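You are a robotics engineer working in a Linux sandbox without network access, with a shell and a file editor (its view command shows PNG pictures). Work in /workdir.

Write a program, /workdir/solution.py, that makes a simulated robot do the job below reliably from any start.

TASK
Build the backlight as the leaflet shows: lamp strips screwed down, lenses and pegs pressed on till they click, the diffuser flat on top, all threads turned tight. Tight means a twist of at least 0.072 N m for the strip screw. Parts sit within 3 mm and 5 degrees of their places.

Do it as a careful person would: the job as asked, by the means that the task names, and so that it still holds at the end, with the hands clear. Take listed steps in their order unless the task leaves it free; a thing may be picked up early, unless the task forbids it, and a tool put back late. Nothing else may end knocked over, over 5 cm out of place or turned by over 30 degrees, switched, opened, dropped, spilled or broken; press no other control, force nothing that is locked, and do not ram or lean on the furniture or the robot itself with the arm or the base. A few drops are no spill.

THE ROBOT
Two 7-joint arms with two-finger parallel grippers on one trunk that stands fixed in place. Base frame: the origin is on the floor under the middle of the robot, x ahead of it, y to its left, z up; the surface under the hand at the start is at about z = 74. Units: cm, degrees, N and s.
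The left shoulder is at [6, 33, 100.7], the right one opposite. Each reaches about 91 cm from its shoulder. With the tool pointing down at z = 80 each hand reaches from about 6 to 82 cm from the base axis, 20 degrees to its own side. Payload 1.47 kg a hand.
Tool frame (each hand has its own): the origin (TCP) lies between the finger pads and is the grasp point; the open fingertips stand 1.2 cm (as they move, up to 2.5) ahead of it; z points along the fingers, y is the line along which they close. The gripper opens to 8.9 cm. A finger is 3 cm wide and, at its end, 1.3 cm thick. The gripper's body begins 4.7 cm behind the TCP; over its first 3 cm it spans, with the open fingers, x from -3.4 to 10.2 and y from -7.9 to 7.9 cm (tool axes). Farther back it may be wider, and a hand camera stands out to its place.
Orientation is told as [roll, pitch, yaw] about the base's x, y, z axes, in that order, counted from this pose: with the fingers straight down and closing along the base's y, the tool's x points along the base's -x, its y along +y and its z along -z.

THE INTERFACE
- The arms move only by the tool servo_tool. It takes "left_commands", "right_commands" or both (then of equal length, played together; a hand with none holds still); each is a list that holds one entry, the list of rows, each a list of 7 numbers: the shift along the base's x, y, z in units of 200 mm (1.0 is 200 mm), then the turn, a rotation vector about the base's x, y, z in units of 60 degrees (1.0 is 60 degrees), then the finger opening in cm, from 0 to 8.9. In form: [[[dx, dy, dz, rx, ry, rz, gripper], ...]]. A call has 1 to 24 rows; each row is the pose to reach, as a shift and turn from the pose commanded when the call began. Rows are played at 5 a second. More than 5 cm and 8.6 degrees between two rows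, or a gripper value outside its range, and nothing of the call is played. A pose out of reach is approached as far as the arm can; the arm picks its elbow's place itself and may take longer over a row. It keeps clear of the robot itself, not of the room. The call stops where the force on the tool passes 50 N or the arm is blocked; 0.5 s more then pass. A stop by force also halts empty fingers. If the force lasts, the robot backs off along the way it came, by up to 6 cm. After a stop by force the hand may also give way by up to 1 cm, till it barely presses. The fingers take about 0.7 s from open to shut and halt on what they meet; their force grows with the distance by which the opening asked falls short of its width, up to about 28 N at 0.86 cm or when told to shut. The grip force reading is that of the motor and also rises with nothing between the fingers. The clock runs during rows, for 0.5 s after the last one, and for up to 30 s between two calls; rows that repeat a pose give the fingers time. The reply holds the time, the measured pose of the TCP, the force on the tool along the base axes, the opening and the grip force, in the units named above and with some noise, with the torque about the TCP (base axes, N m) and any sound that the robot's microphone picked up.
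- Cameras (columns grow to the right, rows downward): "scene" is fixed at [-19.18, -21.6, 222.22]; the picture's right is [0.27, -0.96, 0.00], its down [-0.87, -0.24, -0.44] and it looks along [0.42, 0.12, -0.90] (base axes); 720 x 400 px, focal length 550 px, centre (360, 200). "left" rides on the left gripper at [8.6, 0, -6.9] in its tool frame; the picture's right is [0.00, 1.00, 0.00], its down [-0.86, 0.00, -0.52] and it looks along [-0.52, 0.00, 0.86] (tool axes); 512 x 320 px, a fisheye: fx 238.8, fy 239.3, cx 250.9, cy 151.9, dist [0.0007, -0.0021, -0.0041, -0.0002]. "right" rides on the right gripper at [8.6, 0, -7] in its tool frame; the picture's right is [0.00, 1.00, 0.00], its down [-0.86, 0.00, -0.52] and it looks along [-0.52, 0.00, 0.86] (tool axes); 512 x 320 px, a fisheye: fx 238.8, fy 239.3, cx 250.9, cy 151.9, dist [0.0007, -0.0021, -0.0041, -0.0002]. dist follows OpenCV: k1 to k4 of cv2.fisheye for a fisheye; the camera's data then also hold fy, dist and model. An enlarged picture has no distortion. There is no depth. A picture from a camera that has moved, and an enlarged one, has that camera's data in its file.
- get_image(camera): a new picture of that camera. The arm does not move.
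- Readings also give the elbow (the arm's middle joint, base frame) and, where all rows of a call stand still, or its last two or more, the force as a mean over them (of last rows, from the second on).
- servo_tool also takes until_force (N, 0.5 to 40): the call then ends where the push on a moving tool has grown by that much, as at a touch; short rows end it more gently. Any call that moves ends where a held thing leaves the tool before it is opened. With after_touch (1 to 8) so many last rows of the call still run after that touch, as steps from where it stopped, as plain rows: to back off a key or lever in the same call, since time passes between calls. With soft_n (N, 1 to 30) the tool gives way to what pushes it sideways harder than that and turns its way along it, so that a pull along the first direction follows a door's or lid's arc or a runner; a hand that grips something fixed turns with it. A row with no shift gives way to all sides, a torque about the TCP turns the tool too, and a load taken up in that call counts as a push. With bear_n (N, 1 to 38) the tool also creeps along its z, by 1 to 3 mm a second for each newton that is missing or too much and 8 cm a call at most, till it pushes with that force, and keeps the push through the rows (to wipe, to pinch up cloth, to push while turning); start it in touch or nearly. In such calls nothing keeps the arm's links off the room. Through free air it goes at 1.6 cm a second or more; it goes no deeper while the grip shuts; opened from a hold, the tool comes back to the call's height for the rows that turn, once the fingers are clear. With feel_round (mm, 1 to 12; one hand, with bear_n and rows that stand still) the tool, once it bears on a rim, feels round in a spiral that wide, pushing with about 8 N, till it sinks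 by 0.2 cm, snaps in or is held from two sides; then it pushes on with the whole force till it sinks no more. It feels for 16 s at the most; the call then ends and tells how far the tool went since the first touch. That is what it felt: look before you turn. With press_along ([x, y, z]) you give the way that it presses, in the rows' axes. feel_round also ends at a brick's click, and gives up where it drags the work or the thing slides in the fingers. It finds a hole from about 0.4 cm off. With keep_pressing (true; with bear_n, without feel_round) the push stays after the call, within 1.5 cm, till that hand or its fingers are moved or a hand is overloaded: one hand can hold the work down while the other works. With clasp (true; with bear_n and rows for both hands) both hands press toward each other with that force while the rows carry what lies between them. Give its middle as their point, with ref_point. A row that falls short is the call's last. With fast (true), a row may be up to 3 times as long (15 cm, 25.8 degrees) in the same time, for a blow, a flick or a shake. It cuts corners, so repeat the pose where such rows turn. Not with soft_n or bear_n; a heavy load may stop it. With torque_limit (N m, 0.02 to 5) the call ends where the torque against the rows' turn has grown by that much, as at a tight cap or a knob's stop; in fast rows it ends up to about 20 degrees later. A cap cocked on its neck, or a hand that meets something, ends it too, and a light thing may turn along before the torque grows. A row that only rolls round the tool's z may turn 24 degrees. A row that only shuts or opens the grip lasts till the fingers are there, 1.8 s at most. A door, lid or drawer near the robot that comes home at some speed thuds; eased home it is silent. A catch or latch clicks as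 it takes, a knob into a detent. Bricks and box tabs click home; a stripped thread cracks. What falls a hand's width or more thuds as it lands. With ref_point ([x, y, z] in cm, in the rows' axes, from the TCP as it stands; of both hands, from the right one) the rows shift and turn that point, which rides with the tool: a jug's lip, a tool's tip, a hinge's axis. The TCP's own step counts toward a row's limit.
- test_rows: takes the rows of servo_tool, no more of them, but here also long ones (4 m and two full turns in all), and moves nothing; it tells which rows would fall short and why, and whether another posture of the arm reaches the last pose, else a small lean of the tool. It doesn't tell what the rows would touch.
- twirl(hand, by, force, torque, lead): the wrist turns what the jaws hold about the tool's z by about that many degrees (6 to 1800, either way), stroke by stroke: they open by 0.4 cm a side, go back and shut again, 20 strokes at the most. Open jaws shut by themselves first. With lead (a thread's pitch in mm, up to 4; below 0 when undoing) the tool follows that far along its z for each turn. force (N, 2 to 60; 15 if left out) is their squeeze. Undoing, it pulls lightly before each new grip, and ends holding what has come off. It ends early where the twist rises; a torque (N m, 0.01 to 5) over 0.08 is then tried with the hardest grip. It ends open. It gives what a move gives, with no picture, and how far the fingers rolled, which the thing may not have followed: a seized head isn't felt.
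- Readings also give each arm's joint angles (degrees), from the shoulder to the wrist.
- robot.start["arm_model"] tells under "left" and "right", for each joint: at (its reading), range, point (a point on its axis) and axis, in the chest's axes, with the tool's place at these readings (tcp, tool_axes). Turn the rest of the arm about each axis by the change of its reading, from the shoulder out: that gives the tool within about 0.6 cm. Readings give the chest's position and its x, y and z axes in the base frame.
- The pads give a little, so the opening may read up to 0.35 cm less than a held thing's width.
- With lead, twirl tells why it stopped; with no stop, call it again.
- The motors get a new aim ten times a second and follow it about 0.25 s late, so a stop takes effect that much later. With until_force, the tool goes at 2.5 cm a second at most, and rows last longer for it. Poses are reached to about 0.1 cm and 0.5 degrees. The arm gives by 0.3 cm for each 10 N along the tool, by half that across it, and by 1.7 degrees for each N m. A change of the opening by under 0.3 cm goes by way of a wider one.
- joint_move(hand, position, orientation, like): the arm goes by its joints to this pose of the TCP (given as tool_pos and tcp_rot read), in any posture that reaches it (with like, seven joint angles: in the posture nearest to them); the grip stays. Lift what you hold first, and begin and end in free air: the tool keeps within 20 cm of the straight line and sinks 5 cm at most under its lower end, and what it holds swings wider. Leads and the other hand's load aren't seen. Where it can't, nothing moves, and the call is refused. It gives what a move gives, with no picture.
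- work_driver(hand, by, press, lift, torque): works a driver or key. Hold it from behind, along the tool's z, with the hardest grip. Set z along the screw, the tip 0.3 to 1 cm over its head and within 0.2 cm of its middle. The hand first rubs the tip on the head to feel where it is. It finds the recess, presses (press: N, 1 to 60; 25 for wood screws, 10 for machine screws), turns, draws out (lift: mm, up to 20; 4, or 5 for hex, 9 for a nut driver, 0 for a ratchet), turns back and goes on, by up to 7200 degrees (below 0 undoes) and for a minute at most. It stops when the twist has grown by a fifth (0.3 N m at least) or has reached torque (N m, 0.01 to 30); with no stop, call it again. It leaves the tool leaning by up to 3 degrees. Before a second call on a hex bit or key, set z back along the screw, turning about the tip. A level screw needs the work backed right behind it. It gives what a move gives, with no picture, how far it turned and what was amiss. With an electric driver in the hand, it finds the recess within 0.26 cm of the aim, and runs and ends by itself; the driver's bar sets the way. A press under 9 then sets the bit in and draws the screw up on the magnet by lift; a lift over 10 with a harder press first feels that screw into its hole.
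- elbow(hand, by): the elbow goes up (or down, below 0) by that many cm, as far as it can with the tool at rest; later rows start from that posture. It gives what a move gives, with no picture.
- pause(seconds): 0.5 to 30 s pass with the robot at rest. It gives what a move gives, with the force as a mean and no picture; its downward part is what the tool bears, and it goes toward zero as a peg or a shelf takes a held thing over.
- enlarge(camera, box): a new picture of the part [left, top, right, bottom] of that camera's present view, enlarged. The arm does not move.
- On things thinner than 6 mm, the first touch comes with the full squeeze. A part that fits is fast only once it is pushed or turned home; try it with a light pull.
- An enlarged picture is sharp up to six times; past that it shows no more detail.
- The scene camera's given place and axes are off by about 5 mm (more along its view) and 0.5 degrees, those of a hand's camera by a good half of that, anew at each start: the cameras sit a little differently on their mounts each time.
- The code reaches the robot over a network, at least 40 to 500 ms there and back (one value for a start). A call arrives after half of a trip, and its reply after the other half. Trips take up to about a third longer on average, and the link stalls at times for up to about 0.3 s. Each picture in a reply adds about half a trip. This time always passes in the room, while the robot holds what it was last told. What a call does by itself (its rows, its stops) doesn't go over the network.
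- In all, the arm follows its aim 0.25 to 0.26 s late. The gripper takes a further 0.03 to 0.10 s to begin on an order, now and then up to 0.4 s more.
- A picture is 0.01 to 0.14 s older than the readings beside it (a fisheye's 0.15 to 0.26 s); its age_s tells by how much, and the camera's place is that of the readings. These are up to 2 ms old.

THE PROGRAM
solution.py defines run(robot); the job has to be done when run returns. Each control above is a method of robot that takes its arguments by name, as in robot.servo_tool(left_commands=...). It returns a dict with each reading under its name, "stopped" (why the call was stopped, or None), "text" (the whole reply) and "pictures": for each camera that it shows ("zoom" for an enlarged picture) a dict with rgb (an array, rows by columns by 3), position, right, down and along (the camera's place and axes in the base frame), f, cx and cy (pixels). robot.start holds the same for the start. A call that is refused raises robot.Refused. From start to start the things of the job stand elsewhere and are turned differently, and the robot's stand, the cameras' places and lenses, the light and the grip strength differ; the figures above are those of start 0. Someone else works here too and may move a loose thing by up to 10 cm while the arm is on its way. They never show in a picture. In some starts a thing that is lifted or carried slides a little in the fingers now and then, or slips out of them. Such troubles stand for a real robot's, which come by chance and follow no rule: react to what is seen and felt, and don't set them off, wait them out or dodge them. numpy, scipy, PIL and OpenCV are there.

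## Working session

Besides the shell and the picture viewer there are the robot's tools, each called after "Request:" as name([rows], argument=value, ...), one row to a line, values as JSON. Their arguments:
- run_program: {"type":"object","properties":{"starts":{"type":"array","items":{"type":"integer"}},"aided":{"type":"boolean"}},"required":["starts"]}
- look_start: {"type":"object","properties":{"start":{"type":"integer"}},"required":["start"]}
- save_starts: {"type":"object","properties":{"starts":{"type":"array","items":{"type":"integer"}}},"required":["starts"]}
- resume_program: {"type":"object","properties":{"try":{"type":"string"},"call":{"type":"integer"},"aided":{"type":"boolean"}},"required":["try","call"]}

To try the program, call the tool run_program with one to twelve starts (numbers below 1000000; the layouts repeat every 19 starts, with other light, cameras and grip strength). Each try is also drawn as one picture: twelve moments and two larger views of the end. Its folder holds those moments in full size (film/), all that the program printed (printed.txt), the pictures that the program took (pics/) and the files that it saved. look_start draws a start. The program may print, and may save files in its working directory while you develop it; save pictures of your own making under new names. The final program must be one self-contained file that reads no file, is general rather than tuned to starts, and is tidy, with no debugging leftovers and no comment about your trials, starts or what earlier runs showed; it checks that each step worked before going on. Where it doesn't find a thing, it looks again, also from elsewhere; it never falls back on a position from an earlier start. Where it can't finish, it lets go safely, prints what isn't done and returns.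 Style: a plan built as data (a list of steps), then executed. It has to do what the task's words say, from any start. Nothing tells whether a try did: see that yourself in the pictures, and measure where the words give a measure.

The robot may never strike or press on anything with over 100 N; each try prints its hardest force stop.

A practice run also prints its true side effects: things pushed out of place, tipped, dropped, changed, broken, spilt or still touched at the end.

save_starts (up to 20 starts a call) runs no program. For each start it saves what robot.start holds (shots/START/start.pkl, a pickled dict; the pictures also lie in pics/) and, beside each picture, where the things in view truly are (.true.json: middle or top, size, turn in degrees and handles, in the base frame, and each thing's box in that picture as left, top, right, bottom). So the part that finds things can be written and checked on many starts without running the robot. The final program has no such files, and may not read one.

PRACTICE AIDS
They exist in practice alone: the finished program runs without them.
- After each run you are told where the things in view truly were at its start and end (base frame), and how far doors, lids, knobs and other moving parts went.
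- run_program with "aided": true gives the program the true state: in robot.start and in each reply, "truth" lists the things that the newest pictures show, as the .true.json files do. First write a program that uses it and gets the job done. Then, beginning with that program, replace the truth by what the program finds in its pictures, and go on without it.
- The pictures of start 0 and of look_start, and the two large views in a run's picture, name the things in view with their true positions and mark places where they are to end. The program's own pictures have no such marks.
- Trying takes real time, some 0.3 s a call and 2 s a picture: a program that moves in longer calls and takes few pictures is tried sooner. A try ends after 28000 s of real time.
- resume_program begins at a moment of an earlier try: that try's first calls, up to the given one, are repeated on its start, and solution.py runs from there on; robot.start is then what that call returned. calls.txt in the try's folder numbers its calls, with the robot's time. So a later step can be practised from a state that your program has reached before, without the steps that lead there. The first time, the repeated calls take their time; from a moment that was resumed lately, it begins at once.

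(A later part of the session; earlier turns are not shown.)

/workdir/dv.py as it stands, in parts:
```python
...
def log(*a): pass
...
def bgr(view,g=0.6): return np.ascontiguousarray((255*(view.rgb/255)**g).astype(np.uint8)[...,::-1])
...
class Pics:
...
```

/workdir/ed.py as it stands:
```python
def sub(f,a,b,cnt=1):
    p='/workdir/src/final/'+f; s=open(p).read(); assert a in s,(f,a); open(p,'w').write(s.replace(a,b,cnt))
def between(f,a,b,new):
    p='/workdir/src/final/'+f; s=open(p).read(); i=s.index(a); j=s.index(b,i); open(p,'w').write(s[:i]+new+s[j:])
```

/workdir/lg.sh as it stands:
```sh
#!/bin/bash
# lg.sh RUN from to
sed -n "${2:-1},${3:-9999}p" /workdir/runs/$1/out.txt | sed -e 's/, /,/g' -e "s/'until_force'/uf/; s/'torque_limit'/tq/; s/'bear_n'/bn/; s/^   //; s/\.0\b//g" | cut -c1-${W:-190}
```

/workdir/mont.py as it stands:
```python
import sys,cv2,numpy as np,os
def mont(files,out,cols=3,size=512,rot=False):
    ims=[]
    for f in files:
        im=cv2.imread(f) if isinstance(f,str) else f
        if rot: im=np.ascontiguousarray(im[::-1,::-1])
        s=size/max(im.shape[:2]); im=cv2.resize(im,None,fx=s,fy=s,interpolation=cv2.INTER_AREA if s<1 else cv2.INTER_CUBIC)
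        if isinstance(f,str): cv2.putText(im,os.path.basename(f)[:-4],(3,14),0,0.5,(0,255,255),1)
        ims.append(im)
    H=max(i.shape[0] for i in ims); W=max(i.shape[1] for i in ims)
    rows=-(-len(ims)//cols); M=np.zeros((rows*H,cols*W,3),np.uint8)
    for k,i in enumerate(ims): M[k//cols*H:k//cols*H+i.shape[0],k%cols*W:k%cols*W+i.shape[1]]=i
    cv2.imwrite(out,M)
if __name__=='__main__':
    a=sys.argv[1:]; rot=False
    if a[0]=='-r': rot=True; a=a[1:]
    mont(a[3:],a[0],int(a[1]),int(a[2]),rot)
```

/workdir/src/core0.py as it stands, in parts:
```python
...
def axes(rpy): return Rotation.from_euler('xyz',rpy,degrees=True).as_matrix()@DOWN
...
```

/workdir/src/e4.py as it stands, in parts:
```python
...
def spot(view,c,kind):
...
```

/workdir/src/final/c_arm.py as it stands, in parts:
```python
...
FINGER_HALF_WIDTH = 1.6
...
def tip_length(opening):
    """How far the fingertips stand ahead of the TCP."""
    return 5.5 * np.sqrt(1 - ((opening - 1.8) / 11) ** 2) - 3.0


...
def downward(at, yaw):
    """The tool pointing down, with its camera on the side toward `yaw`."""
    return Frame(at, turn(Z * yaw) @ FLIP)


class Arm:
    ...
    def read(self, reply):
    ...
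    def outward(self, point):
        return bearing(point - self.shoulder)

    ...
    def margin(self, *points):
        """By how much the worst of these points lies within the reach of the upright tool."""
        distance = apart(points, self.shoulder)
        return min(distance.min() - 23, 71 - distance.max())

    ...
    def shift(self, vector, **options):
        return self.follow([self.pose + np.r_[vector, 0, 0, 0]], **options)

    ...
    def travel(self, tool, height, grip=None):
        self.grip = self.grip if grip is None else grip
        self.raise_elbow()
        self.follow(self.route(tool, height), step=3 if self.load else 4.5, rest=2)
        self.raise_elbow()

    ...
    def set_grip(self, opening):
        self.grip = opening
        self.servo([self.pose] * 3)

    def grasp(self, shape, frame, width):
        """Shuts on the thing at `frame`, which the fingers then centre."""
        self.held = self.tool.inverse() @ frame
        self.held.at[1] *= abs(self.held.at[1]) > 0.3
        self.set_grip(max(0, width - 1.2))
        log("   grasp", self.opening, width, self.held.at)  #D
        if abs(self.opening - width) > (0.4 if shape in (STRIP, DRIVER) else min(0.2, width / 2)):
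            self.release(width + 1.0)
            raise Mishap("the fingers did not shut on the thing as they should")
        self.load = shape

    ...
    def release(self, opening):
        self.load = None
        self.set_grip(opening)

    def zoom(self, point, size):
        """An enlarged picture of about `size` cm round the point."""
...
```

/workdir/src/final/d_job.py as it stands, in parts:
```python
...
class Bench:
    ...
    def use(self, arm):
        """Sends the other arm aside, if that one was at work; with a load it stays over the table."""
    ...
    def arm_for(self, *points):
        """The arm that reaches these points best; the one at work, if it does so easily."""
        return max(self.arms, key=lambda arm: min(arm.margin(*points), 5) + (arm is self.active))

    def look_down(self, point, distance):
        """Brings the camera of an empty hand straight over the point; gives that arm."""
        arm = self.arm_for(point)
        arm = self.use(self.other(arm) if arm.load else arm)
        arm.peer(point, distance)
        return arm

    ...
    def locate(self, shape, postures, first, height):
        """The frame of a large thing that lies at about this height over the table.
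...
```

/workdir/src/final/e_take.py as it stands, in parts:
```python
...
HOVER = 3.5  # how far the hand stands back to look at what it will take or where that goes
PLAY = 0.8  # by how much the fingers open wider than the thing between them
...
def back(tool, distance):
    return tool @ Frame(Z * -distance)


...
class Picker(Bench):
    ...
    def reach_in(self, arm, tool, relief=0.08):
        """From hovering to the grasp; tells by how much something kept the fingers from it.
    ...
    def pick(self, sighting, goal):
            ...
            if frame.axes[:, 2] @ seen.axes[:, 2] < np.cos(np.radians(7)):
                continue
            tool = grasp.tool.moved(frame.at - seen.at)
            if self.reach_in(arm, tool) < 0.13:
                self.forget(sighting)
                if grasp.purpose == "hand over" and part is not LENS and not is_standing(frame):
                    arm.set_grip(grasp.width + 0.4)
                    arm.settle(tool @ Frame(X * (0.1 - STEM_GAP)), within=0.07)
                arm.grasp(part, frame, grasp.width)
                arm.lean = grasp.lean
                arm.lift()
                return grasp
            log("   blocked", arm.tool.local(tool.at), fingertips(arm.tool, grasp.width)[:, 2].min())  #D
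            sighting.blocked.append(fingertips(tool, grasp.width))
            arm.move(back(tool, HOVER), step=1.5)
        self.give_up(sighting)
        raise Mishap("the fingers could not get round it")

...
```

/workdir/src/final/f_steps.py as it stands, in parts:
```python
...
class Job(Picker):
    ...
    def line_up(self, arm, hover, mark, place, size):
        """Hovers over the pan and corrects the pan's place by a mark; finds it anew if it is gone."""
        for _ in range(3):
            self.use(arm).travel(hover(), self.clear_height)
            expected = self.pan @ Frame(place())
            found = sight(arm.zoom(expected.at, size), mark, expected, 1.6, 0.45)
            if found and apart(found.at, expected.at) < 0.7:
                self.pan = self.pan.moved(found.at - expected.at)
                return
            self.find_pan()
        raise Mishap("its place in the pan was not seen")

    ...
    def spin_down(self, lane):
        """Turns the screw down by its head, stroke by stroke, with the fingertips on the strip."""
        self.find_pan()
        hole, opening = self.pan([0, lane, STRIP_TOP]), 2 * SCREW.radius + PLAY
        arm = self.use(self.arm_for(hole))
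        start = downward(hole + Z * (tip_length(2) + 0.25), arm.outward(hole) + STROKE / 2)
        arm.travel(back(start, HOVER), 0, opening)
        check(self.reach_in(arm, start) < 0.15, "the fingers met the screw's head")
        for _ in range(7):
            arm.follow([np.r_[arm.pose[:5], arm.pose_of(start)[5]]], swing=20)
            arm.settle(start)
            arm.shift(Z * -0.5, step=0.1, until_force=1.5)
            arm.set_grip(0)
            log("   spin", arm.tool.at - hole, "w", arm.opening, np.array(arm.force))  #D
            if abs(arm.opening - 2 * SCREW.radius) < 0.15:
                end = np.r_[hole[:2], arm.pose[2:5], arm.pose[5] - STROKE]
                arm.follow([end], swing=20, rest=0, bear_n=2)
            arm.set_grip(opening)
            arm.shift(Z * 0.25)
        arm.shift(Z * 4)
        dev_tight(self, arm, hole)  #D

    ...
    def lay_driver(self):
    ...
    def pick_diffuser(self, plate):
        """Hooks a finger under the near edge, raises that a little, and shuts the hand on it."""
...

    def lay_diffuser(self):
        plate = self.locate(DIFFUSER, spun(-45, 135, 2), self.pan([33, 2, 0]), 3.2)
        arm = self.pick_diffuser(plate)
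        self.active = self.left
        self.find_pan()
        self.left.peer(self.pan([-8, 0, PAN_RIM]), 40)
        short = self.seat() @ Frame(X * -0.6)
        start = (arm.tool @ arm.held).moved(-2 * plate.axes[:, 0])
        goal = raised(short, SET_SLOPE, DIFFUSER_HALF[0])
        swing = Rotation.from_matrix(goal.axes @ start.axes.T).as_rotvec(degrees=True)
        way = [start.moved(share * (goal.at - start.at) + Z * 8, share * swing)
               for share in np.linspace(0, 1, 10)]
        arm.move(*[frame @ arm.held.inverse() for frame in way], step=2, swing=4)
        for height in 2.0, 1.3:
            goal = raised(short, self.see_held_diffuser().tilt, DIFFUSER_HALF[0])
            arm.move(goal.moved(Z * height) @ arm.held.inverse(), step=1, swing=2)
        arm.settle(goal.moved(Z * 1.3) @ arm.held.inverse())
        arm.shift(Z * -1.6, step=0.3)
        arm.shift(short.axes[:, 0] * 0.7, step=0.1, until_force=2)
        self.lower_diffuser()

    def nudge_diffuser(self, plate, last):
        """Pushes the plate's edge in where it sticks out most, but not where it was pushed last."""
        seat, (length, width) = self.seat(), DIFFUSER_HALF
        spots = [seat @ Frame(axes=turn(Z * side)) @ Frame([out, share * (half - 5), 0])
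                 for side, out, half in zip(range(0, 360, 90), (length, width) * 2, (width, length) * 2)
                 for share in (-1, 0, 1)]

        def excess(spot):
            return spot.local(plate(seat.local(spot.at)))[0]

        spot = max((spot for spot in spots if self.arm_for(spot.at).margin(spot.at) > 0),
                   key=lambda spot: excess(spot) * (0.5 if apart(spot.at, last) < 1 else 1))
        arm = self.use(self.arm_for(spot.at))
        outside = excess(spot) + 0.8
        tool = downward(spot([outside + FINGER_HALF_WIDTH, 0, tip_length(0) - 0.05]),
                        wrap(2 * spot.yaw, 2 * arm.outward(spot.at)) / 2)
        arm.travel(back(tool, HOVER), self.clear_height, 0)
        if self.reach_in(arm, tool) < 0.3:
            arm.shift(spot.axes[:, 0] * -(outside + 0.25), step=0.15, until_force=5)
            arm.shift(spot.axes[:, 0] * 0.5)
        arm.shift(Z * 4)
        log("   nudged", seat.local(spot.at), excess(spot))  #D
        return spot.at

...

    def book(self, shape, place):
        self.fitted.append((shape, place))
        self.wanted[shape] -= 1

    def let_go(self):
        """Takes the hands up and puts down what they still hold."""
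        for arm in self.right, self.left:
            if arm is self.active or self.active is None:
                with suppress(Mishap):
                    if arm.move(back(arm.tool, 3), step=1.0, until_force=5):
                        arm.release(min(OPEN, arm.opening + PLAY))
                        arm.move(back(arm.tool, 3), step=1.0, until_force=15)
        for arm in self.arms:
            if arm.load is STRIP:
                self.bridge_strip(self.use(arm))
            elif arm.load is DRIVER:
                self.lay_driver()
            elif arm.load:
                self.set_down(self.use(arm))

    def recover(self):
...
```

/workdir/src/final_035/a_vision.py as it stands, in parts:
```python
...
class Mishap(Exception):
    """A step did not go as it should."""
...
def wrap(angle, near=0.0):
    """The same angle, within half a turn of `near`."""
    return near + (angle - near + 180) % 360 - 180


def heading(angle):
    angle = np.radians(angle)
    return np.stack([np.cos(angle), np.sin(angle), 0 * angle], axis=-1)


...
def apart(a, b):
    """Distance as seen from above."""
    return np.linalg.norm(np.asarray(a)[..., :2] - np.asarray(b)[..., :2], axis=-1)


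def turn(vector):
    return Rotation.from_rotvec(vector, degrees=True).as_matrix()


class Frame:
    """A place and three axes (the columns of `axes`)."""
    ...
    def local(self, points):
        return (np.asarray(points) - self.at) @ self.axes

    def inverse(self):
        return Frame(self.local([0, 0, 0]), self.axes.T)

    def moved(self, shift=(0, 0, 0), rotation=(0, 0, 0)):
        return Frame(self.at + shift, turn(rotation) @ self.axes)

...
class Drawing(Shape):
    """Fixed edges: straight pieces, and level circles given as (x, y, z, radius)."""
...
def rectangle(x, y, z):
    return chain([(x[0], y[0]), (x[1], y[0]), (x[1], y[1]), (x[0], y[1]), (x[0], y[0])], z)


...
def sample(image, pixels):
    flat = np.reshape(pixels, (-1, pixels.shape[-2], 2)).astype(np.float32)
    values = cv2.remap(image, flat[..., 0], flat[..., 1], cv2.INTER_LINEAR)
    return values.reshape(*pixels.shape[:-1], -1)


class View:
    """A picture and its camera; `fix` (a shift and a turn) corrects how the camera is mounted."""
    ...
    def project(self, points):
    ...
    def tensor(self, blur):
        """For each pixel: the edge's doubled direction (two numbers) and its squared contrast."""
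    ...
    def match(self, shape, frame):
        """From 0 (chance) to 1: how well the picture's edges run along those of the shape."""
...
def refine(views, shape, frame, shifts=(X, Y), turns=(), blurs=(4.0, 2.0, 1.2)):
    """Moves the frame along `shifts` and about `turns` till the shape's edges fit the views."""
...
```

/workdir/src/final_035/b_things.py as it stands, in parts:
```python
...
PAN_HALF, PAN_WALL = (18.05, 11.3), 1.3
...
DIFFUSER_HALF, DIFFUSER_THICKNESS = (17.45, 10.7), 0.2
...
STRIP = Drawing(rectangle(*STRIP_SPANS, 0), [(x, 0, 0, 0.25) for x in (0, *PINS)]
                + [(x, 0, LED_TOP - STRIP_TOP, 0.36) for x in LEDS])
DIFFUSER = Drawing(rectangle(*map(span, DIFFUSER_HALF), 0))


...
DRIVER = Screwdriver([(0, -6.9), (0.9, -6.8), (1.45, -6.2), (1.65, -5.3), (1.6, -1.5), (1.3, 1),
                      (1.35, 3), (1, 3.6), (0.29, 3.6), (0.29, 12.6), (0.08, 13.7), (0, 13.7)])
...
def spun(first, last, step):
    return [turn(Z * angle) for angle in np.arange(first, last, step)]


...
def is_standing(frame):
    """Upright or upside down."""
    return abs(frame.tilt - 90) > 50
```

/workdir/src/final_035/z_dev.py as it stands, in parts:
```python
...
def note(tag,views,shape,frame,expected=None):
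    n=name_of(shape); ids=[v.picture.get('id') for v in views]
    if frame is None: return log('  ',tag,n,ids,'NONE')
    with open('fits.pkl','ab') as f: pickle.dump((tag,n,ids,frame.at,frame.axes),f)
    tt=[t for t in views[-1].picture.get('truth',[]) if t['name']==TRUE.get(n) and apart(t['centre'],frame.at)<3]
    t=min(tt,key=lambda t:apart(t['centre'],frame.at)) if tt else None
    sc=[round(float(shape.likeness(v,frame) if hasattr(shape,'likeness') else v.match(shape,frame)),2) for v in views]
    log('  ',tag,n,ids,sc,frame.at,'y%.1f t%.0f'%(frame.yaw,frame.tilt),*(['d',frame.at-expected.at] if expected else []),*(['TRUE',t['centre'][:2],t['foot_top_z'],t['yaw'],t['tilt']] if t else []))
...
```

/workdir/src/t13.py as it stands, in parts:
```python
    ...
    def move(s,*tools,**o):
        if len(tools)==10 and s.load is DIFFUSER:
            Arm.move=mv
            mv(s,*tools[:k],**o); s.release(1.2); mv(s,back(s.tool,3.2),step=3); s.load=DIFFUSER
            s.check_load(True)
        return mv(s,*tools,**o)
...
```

```bash
cd /workdir; n=$(grep -n "== start a screw" runs/036_start18/out.txt | sed -n 2p | cut -d: -f1); W=170 ./lg.sh 036_start18 $n | grep -vE "settled|uf: 4\}|fits \[|^sight|elbow|seen (lens|peg)| true |^scan (lens|peg)" | tail -42
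```

```text
grasp right move yaw 179.25 lean 0 at [-1.2,-0,2.18] play 0.8 cost 2.02 crowd 0 refused 0
hover screw [87,88] [0.75,0.67] [63.44,8.19,74.5] y178.8 t69 d [-0,-0.01,0] TRUE [63.7,8.3] [73.6,75.1] 142 69
> r {uf: 3} [62.23,8.22,76.67,0.4,0.1,179.1] F [-0.4,0.5,0.1] w 1.63 
grasp 0.88 0.88 [-1.21,0,2.17]
> r {uf: 4.5} [62.27,8.28,79.71,0.3,0.1,179.1] F [0.9,0.3,0.1] w 0.88 
> r {uf: 3} [42.34,4.84,78.7,-0.2,-0.2,89.5] F [-0.7,-0.9,0.1] w 0.88 
> r {uf: 2} [42.32,4.79,77.57,-0.2,-0.2,89.5] F [-0.6,0,0.5] w 0.88 STOP
identify screw [89] [0.85] [42.25,3.48,75.38] y89.5 t69 TRUE [42.3,3.3] [74.5,76] 52 69
REFUSED right [42.58,-2.25,89.93,-0.2,-18.9,90.3] [8.5,0.2,26.7,132.3,24.6,38.9,-73.1] [42.23,1.14,77.46,0,0,-90.5] right hand would fall short: row 9,10,11,12,13,14,15 (
grasp left hand over yaw -90.5 lean 0 at [-2.34,0,2.08] play 0.8 cost 0.55 crowd 0 refused 1
identify screw [90] [0.86] [42.2,3.51,75.38] y89.4 t69 TRUE [42.3,3.3] [74.5,76] 52 69
grasp left hand over yaw -90.61 lean 0 at [-2.34,-0,2.08] play 0.8 cost 0.04 crowd 0 refused 1
hover screw [90,91] [0.84,0.61] [42.22,3.49,75.38] y89.3 t74 d [0.01,-0.02,-0] TRUE [42.3,3.3] [74.5,76] 52 69
> l {uf: 3} [42.23,1.14,77.43,-0.1,0.2,-90.6] F [-0.8,-0.8,0.2] w 1.3 
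grasp 0.42 0.47 [-1.99,0,2.02]
> l {uf: 4.5} [42.18,1.54,80.5,0.2,-0.1,-90.7] F [0.6,0.4,-0.2] w 0.42 
meeting [-0.25,0.15,-0]
> r {uf: 3} [42.2,0.97,93.27,-0.4,28.6,-90.1] F [0.5,-0.1,0.4] w 1.25 
grasp 0.9 0.88 [-1.2,0,2.24]
held screw [94] [0.55] [37.88,-6.07,79.11] y175.4 t0 d [0.21,-0.14,0] TRUE [37.6,-6] [78.3,79.7] 174 13
> r {uf: 3} [36.23,-6.13,78.37,0.1,0.1,175.3] F [0.1,0.3,0.1] w 0.9 
> r {uf: 3} [36.22,-6.08,77.97,0.1,0.2,175.3] F [-0.6,-0.5,0.6] w 0.9 STOP
touch [-0.01,0.03,0.45]
> r {bn: 4} [38.64,-5.32,77.63,0.1,0.4,41.6] F [-4.4,0.5,4.1] w 0.9 
> r {bn: 4} [37.66,-7.72,77.59,0.4,0.2,-105] F [3.4,0.4,5] w 0.87 
pull 2 [37.46,-7.83,77.59]
pull -0.7 [37.3,-7.88,77.83]
pull 0.2 [37.33,-7.86,78.11]
> r {} [36.83,-6.74,82.45,0,-0.4,55] F [0.3,-0.2,0] w 0 STOP stopped in row 5 (right hand): the held thing left the tool; the commanded pose is now the measured one
!! MISHAP start a screw by hand the right hand lost what it held 
> r {uf: 5} [36.81,-6.74,85.19,0,-0.4,55] F [-0.5,0.8,-0.4] w 0 
locate PAN [95] [0.78] [40.1,-7.68,74.91] y-84.4 t0 TRUE [40.3,-7.7] [74,78.9] -84 2
scan screw [97] [0.62] [35.78,-8.23,75.19] y0 t180 TRUE [35.8,-8.1] [75.4,76.6] 69 2
== start a screw by hand (-4.5,)
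identify screw [101] [0.88] [35.83,-8.18,75.74] y0 t0 TRUE [35.8,-8.1] [75.4,76.6] 69 2
grasp right fit yaw 130 lean 0 at [0,0,2.28] play 0.8 cost 0.17 crowd 0.17 refused 0
hover screw [101,102] [0.92,0.74] [35.84,-8.2,76.33] y0 t0 d [0,-0.01,0.59] TRUE [35.8,-8.1] [75.4,76.6] 69 2
> r {uf: 3} [35.83,-8.25,78.62,0,-0.3,130.1] F [-0.8,0,-0.3] w 1.62 
grasp 0.88 0.88 [0.02,0,2.29]
> r {uf: 4.5} [35.78,-8.26,78.64,0,-0.3,130.1] F [-0.6,0.5,0.6] w 0.88 STOP
-- done; call 299 t 627.7 rt 590
> r {uf: 5} [35.79,-8.24,85.61,0,-0.4,130.1] F [-1.1,-0.2,0] w 1.85 
```

```bash
cd /workdir; n=$(grep -n "== press a peg" runs/036_start3/out.txt | sed -n 4p | cut -d: -f1); W=170 ./lg.sh 036_start3 $n | grep -E "^grasp|MISH|blocked|hover|uf: 3" | head -24; python3 - <<'E'
exec(open('dv.py').read())
ims=[]
for s in 0,1,2,5,6,7,8,9:
    l=[l for l in open(f'runs/036_start{s}/out.txt') if l.startswith('X plate')][0]; print(s,l[8:260].strip())
    v=Pics(f'036_start{s}')[int(l.split()[2])]; ims.append(cv2.resize(bgr(v,.8),(480,400)))
cv2.imwrite('v.png',np.vstack([np.hstack(ims[:4]),np.hstack(ims[4:])]))
E
```

```text
grasp left move yaw 7.86 lean -46 at [-1.28,-0.18,2.18] play 1.7 cost 9.59 crowd 5.12 refused 0
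hover peg [92,93] [0.8,0.75] [66.07,22.29,75.1] y-126.7 t88 d [-0.02,-0.03,0.01] TRUE [65.9,22.1] [74.1,75.9] 143 90
> l {uf: 3} [65.41,22.09,77.4,-0.3,-45.5,8] F [0.3,-0.1,-1] w 2.97 
grasp 1.51 1.3 [-1.36,-0,2.13]
!! MISHAP press a peg in the fingers did not shut on the thing as they should 
grasp left hand over yaw 53.75 lean 0 at [-2.5,0,2.08] play 0.8 cost 10.52 crowd 10.52 refused 0
hover peg [100,101] [0.73,0.7] [66.26,22.07,75.09] y-126.4 t89 d [0.01,0.02,0.01] TRUE [66.1,21.8] [74.2,75.9] 144 90
> l {uf: 3} [67.82,24.15,77.8,0,0,53.8] F [0.9,0.6,0.6] w 1.28 STOP
blocked [-0,-0.06,0.73] 75.4
grasp left move yaw 53.59 lean 0 at [0,0,2.18] play 0.8 cost 11.2 crowd 9.18 refused 0
hover peg [100,102] [0.75,0.64] [66.25,22.07,75.09] y-126.5 t89 d [-0.01,0,0] TRUE [66.1,21.8] [74.2,75.9] 144 90
> l {uf: 3} [66.42,22.14,77.81,-0.1,0.1,53.3] F [0.4,0.4,-0.2] w 2.08 STOP
blocked [-0.15,-0.08,0.62] 75.39
grasp left move yaw -6.59 lean -38 at [-1.28,-0.26,2.18] play 0.4 cost 11.43 crowd 6 refused 0
hover peg [100,103] [0.73,0.77] [66.2,22.06,75.09] y-126.2 t89 d [-0.05,-0.01,0] TRUE [66.1,21.8] [74.2,75.9] 144 90
> l {uf: 3} [65.88,21.92,77.62,-0.3,-38.3,-6.6] F [0.2,-0.2,-0.3] w 3.16 
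grasp 1.56 2.8 [-1.28,-0,2.17]
!! MISHAP press a peg in the fingers did not shut on the thing as they should 
grasp left move yaw 2.6 lean -46 at [-1.18,-0.07,2.18] play 1.2 cost 4.56 crowd 0.59 refused 0
hover peg [122,123] [0.76,0.73] [65.78,21.78,75.09] y32.5 t91 d [-0.02,0.05,0.01] TRUE [65.6,21.6] [74.3,75.8] 123 90
> l {uf: 3} [64.95,21.53,77.45,0.1,-46,2.5] F [0.1,0.2,-0.1] w 2.52 
grasp 1.56 1.3 [-1.14,-0,2.2]
!! MISHAP press a peg in the fingers did not shut on the thing as they should 
0 20 [37.31, -11.03, 74.9] -90.05 [('diffuser plate', [39.7, -44.8, 77.1], [34.9, 21.4, 0.2], 168.0, 0, [77.0, 77.2])]Traceback (most recent call last):
  File "<stdin>", line 4, in <module>
IndexError: list index out of range
```

View /workdir/v.png

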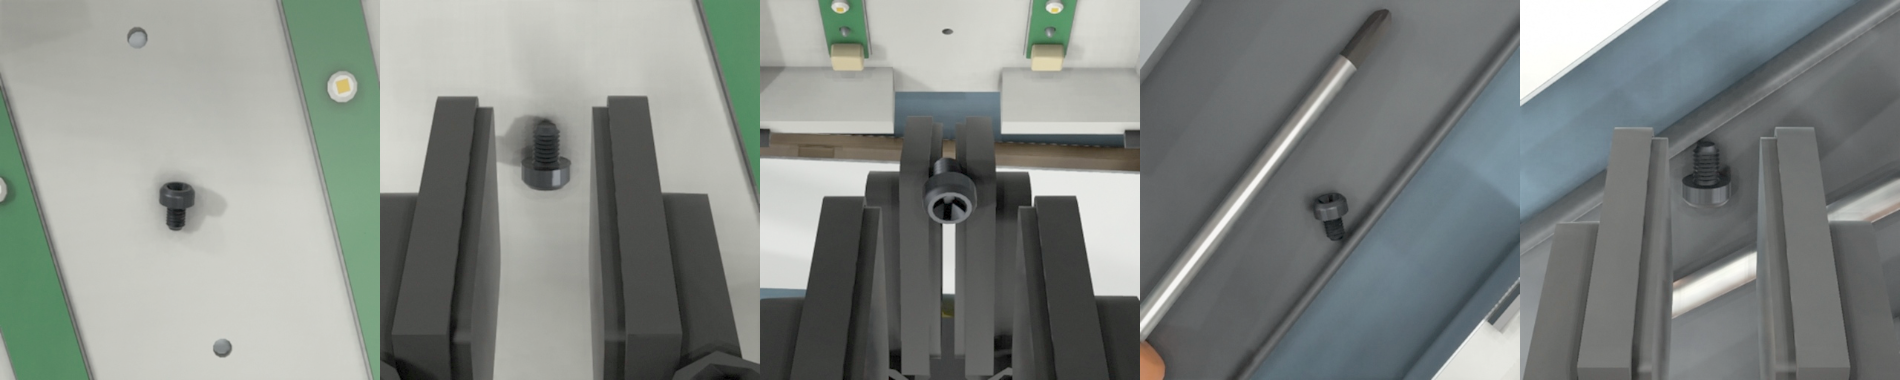

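```bash
cd /workdir; python3 - <<'E'
exec(open('ed.py').read())
sub('f_steps.py','''            for _ in range(3):
                arm.shift(Z * 0.3, step=0.15, rest=3)''','''            for _ in range(7):
                arm.shift(Z * 0.3, step=0.15, rest=3)''')
between('c_arm.py','    def grasp(self','        self.load = shape','''    def grasp(self, shape, frame, *widths):
        """Shuts on the thing at `frame`, which the fingers then centre; it may have these widths."""
        self.held = self.tool.inverse() @ frame
        self.held.at[1] *= abs(self.held.at[1]) > 0.3
        self.set_grip(max(0, min(widths) - 1.2))
        log("   grasp", self.opening, np.array(widths), self.held.at)  #D
        slack = 0.4 if shape in (STRIP, DRIVER) else min(0.2, min(widths) / 2)
        if not min(widths) - slack < self.opening < max(widths) + slack:
            self.release(max(widths) + 1.0)
            raise Mishap("the fingers did not shut on the thing as they should")
''')
sub('e_take.py','''                arm.grasp(part, frame, grasp.width)
''','''                askew = grasp.purpose == "move" and not is_standing(frame)
                others = (2 * part.radius, grasp.width + grasp.play - PLAY / 2) if askew else ()
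                arm.grasp(part, frame, grasp.width, *others)
''')
E
tail -5 runs/036_start1/out.txt | cut -c1-250
python3 - <<'E'
exec(open('dv.py').read())
ims=[]
for s in 0,1,2,5,6,7,8,9:
    l=[l for l in open(f'runs/036_start{s}/out.txt') if l.startswith('X plate')]
    if not l: ims.append(np.zeros((400,480,3),np.uint8)); continue
    l=l[0]; print(s,l[8:260].strip())
    v=Pics(f'036_start{s}')[int(l.split()[2])]; ims.append(cv2.resize(bgr(v,.8),(480,400)))
cv2.imwrite('v.png',np.vstack([np.hstack(ims[:4]),np.hstack(ims[4:])]))
E
```

```text
   SHORT [37.23, -22.38, 108.81, 0.0, -13.8, -56.6] [36.94, -21.79, 111.45, 0.0, -13.7, -56.6] [11.0, -31.9, 12.8, 127.1, -6.9, 81.5, 79.6] ['right hand out of reach, approached as far as the arm can: row 1 (row 1: the arm would meet the other arm; s
-- done; call 61 t 145.2 rt 145
   > r {'until_force': 5} [37.24, -22.38, 108.8, 0.0, -13.8, -56.6] F [-0.1, -0.5, -0.1] w 8.84 
   SHORT [37.24, -22.38, 108.8, 0.0, -13.8, -56.6] [36.84, -21.78, 111.72, 0.0, -13.8, -56.6] [11.0, -31.8, 12.8, 127.1, -6.9, 81.4, 79.6] ['right hand out of reach, approached as far as the arm can: row 1 (row 1: the arm would meet the other arm; sh
   elbow left [-125.7, 82.8, 130.3, 130.9, -55.9, 113.8, 57.9] [-175.3, 38.6, 142.9, 136.6, -22.9, 77.1, 22.3]
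0 20 [37.31, -11.03, 74.9] -90.05 [('diffuser plate', [39.7, -44.8, 77.1], [34.9, 21.4, 0.2], 168.0, 0, [77.0, 77.2])]
2 20 [38.99, -15.32, 74.9] -95.08 [('diffuser plate', [39.2, -38.2, 77.9], [34.9, 21.4, 0.2], -154.0, 3, [77.0, 78.8])]
5 20 [39.3, -22.46, 74.9] -89.88 [('diffuser plate', [40.3, -42.8, 78.0], [34.9, 21.4, 0.2], -131.0, 3, [76.9, 79.0])]
6 20 [47.35, -15.95, 74.89] -89.75 [('diffuser plate', [46.0, -31.7, 78.1], [34.9, 21.4, 0.2], -128.0, 0, [78.0, 78.2])]
8 20 [37.27, -21.03, 74.91] -89.97 [('diffuser plate', [37.6, -29.3, 77.7], [34.9, 21.4, 0.2], -108.0, 2, [77.0, 78.5])]
```

View /workdir/v.png

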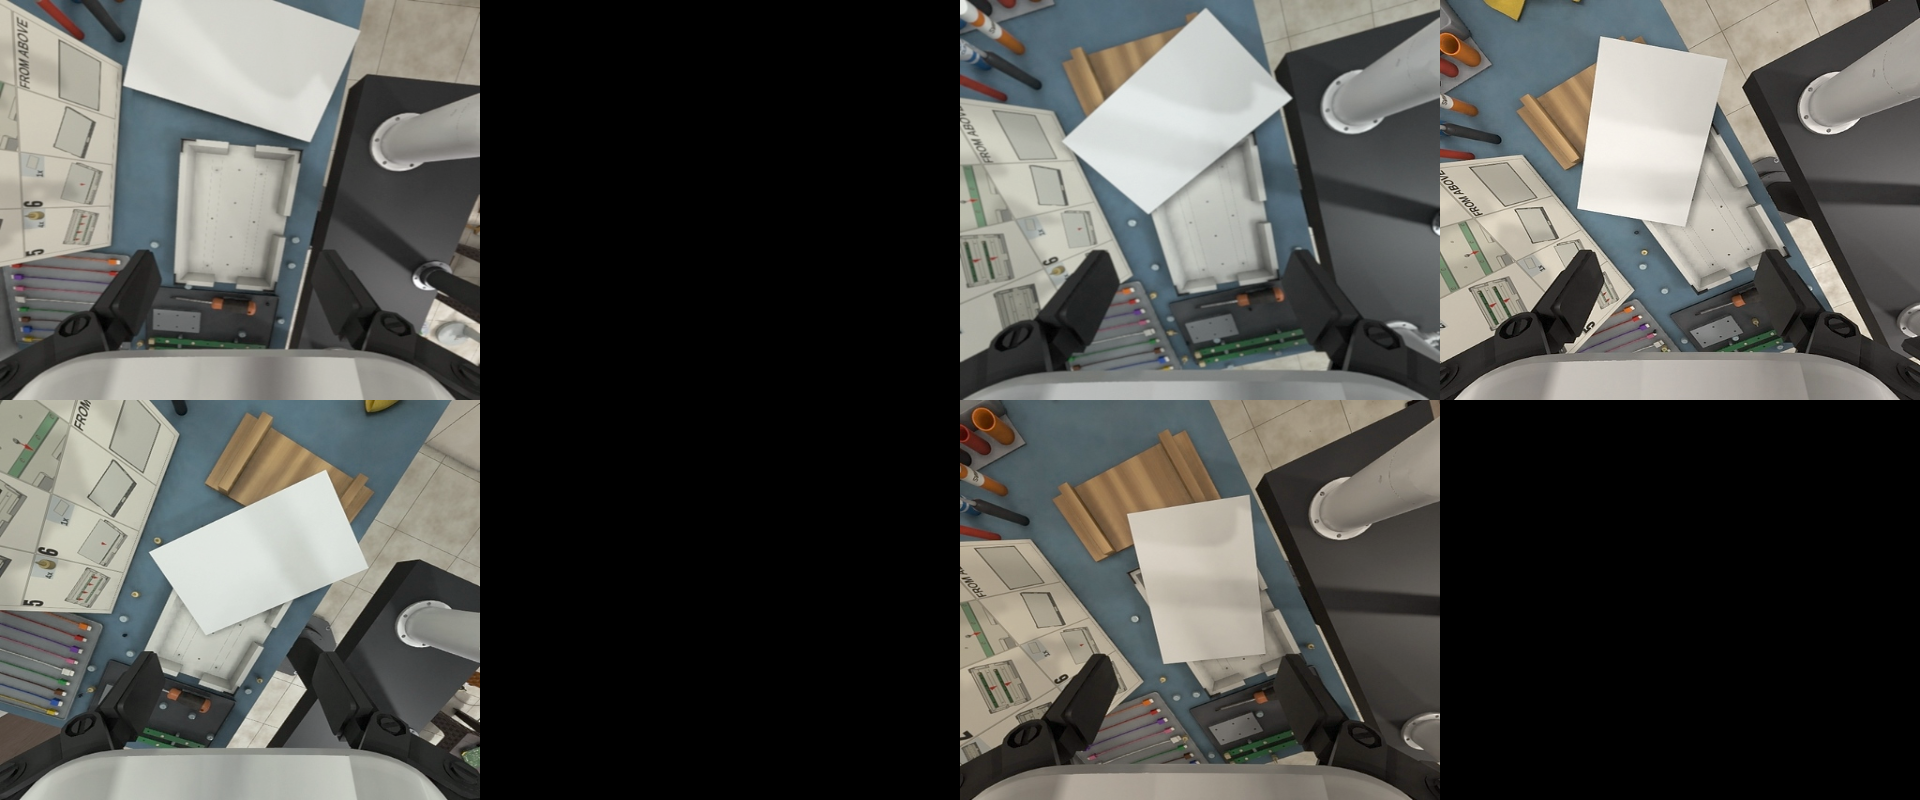

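```bash
cd /workdir; python3 - <<'E'
exec(open('ed.py').read())
sub('b_things.py','''DIFFUSER = Drawing(rectangle(*map(span, DIFFUSER_HALF), 0))
''','''

class Plate(Drawing):
    """It is blank, unlike the pan, which has much the same outline."""

    def likeness(self, view, frame):
        inside = frame(np.mgrid[-15:15:40j, -9:9:40j, :1].reshape(3, -1).T)
        busy = sample(view.tensor(1.5), view.project(inside))[:, 2] > (2 * View.FAINT) ** 2
        return view.match(self, frame) - 3 * busy.mean()


DIFFUSER = Plate(rectangle(*map(span, DIFFUSER_HALF), 0))
''')
sub('f_steps.py','''    def lay_diffuser(self):
        plate = self.locate(DIFFUSER, spun(-45, 135, 2), self.pan([33, 2, 0]), 3.2)
        arm = self.pick_diffuser(plate)
''','''    def find_diffuser(self, first):
        """Its frame, the way round that is nearest to the seat's; it may lie a little aslant."""
        plate = self.locate(DIFFUSER, spun(-30, 150, 2), first, 3.3)
        if apart(plate.at, self.active.tool(self.active.eye.camera.at)) > 5:
            self.look_down(plate.at, 37)
        view = self.active.zoom(plate.at, 46)
        fits = [refine([view], DIFFUSER, plate, shifts, turns, (3.0, 1.5))
                for shifts, turns in (((X, Y), [Z]), ((X, Y, Z), (X, Y, Z)))]
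        plate = fits[int(view.match(DIFFUSER, fits[1]) > view.match(DIFFUSER, fits[0]) + 0.05)]
        note("plate", [view], DIFFUSER, plate)  #D
        return plate

    def lay_diffuser(self):
        plate = self.find_diffuser(self.pan([33, 2, 0]))
        if apart(plate.at, self.pan.at) < 22:  # it has slipped onto the pan
            return
        arm = self.pick_diffuser(plate)
''')
between('f_steps.py','    def nudge_diffuser','    def book','''    def nudge_diffuser(self, plate):
        """Pushes the plate's edge in where it is farthest out, by 6 cm at most."""
        seat, (length, width) = self.seat(), DIFFUSER_HALF
        plate = Frame([*plate.at[:2], seat.at[2]], turn(Z * plate.yaw))
        spots = [Frame(axes=turn(Z * 90 * side)) @ Frame([out, share * (half - 5), 0])
                 for side, (out, half) in enumerate([(length, width), (width, length)] * 2)
                 for share in (-1, 0, 1)]
        excess, edge = max(((-(plate @ spot).local(seat(spot.at))[0], plate @ spot) for spot in spots
                            if self.arm_for(plate(spot.at)).margin(plate(spot.at)) > 0),
                           key=lambda push: push[0])
        way = edge(np.outer([0.8, -min(excess + 0.2, 6)], X) + X * FINGER_HALF_WIDTH)
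        beside_pan = (abs(self.pan.local(way)[:, :2]) - PAN_HALF).max(axis=1).min() > 2.5
        arm = self.use(self.arm_for(*way))
        tool = downward(way[0] + Z * (tip_length(0) - (0.8 if beside_pan else 0.05)),
                        wrap(2 * edge.yaw, 2 * arm.outward(edge.at)) / 2)
        arm.travel(back(tool, HOVER), self.clear_height, 0)
        if self.reach_in(arm, tool) < 0.3 + 0.3 * beside_pan:
            arm.shift(way[1] - way[0], step=0.3, until_force=3.5)
            arm.shift(edge.axes[:, 0] * 0.5)
        log("   nudged", plate.local(edge.at), excess, beside_pan, edge.local(arm.tool.at))  #D
        arm.shift(Z * 4)

    def feel_diffuser(self, plate, rub):
        """Tells by a touch whether it lies flat; if not, `rub` drags it home with a wiggle."""
        seat = self.seat()
        arm = self.use(self.arm_for(plate.at, seat.at))
        tool = downward(np.r_[plate.at[:2], seat.at[2] + tip_length(0)], arm.outward(seat.at))
        arm.travel(back(tool, 2), self.clear_height, 0)
        arm.shift(Z * -2.5, step=0.15, until_force=2)
        height, offset = arm.tool.at[2] - tool.at[2], seat.local(tool.at) * [1, 1, 0]
        flat = abs(height) < 0.17 and np.linalg.norm(offset) < 1.2
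        log("   seat", offset, plate.yaw - seat.yaw, height)  #D
        if rub and not flat:
            way = [offset * X * share + 0.45 * Y * np.sin(k * np.pi / 2)
                   for k, share in enumerate(np.linspace(1, -0.15, 21))]
            way += [0.02 * k * heading(50 * k) for k in range(20, -1, -1)]
            arm.move(*[arm.tool.moved(seat.axes @ (spot - offset)) for spot in way],
                     step=0.4, bear_n=3)
        arm.shift(Z * 5)
        return flat

    def seat_diffuser(self):
        """Looks and feels whether the plate lies flat between the guides; works it in till it does."""
        plate, rub = self.seat(), False
        for _ in range(24):
            plate = self.find_diffuser(plate.at)
            near = apart(plate.at, self.pan.at) < 7 and abs(plate.yaw - self.seat().yaw) < 4
            rub = near and not rub
            if near and self.feel_diffuser(plate, rub):
                return
            if not rub:
                self.nudge_diffuser(plate)
        raise Mishap("it does not drop between the guides")

''')
sub('f_steps.py','''            elif arm.load is DRIVER:
                self.lay_driver()
''','''            elif arm.load is DRIVER:
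                self.lay_driver()
            elif arm.load is DIFFUSER:
                self.drop_diffuser()
''')
E
grep -n "def let_go" -A 24 src/final/f_steps.py | head -5; grep -E "^   (locate|held plate|sight DIFF)|^== (lay the|seat)" runs/035_start4/out.txt | tail -8 | cut -c1-200; sed -n '/== lay the diffuser/,$p' runs/035_start4/out.txt | grep -E "^   >|grasp" | cut -c1-200
```

```text
509:    def let_go(self):
510-        """Takes the hands up and puts down what they still hold."""
511-        for arm in self.right, self.left:
512-            if arm is self.active or self.active is None:
513-                with suppress(Mishap):
   sight DIFFUSER [135] [0.56] [42.47, -2.56, 89.57] y89.6 t30 d [0.24, 3.93, 0.0] TRUE [42.6, -4.4] [83.3, 98.2] -93.0 24
   held plate DIFFUSER [135] [0.89] [42.53, -4.32, 90.88] y87.2 t24 d [0.26, 1.08, -0.87] TRUE [42.6, -4.4] [83.3, 98.2] -93.0 24
   sight DIFFUSER [136] [0.87] [42.16, -5.07, 86.75] y88.9 t24 d [-0.01, -0.06, 0.0] TRUE [42.2, -5.1] [79.3, 93.8] -91.0 24
   sight DIFFUSER [136] [0.61] [42.36, -3.98, 85.66] y87.8 t28 d [0.2, 1.57, 0.0] TRUE [42.2, -5.1] [79.3, 93.8] -91.0 24
   sight DIFFUSER [136] [0.48] [41.78, -2.61, 84.6] y92.2 t32 d [-0.36, 3.56, 0.0] TRUE [42.2, -5.1] [79.3, 93.8] -91.0 24
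   held plate DIFFUSER [136] [0.87] [42.18, -5.08, 86.71] y88.9 t24 d [0.01, -0.07, -0.04] TRUE [42.2, -5.1] [79.3, 93.8] -91.0 24
== seat the diffuser between the guides ()
   sight DIFFUSER [137] [0.92] [42.07, -5.87, 77.43] y88.9 t0 d [-0.17, 0.14, 0.0] TRUE [42.2, -5.8] [77.2, 77.4] -91.0 0
   > r {'until_force': 6} [30.93, -43.82, 79.98, -63.5, -17.2, -238.7] F [-0.1, 0.0, 0.0] w 8.87 
   grasp 0.22 0.2 [-5.5, 0.0, 17.39]
   > r {'until_force': 2} [47.63, -21.58, 91.67, -72.1, -13.5, -146.6] F [0.3, 0.1, -1.2] w 0.21 
   > r {'until_force': 5} [46.86, -23.0, 81.22, -45.9, -26.8, -155.3] F [-0.3, 0.6, 0.3] w 8.88 
   > l {'until_force': 2} [42.06, -5.86, 79.83, -0.1, -0.1, -47.0] F [0.0, 0.8, 0.7] w 0.01 STOP
   > l {'until_force': 5} [42.01, -5.82, 87.84, -0.1, -0.1, -47.0] F [-0.5, -0.3, 0.0] w 0.01 
```

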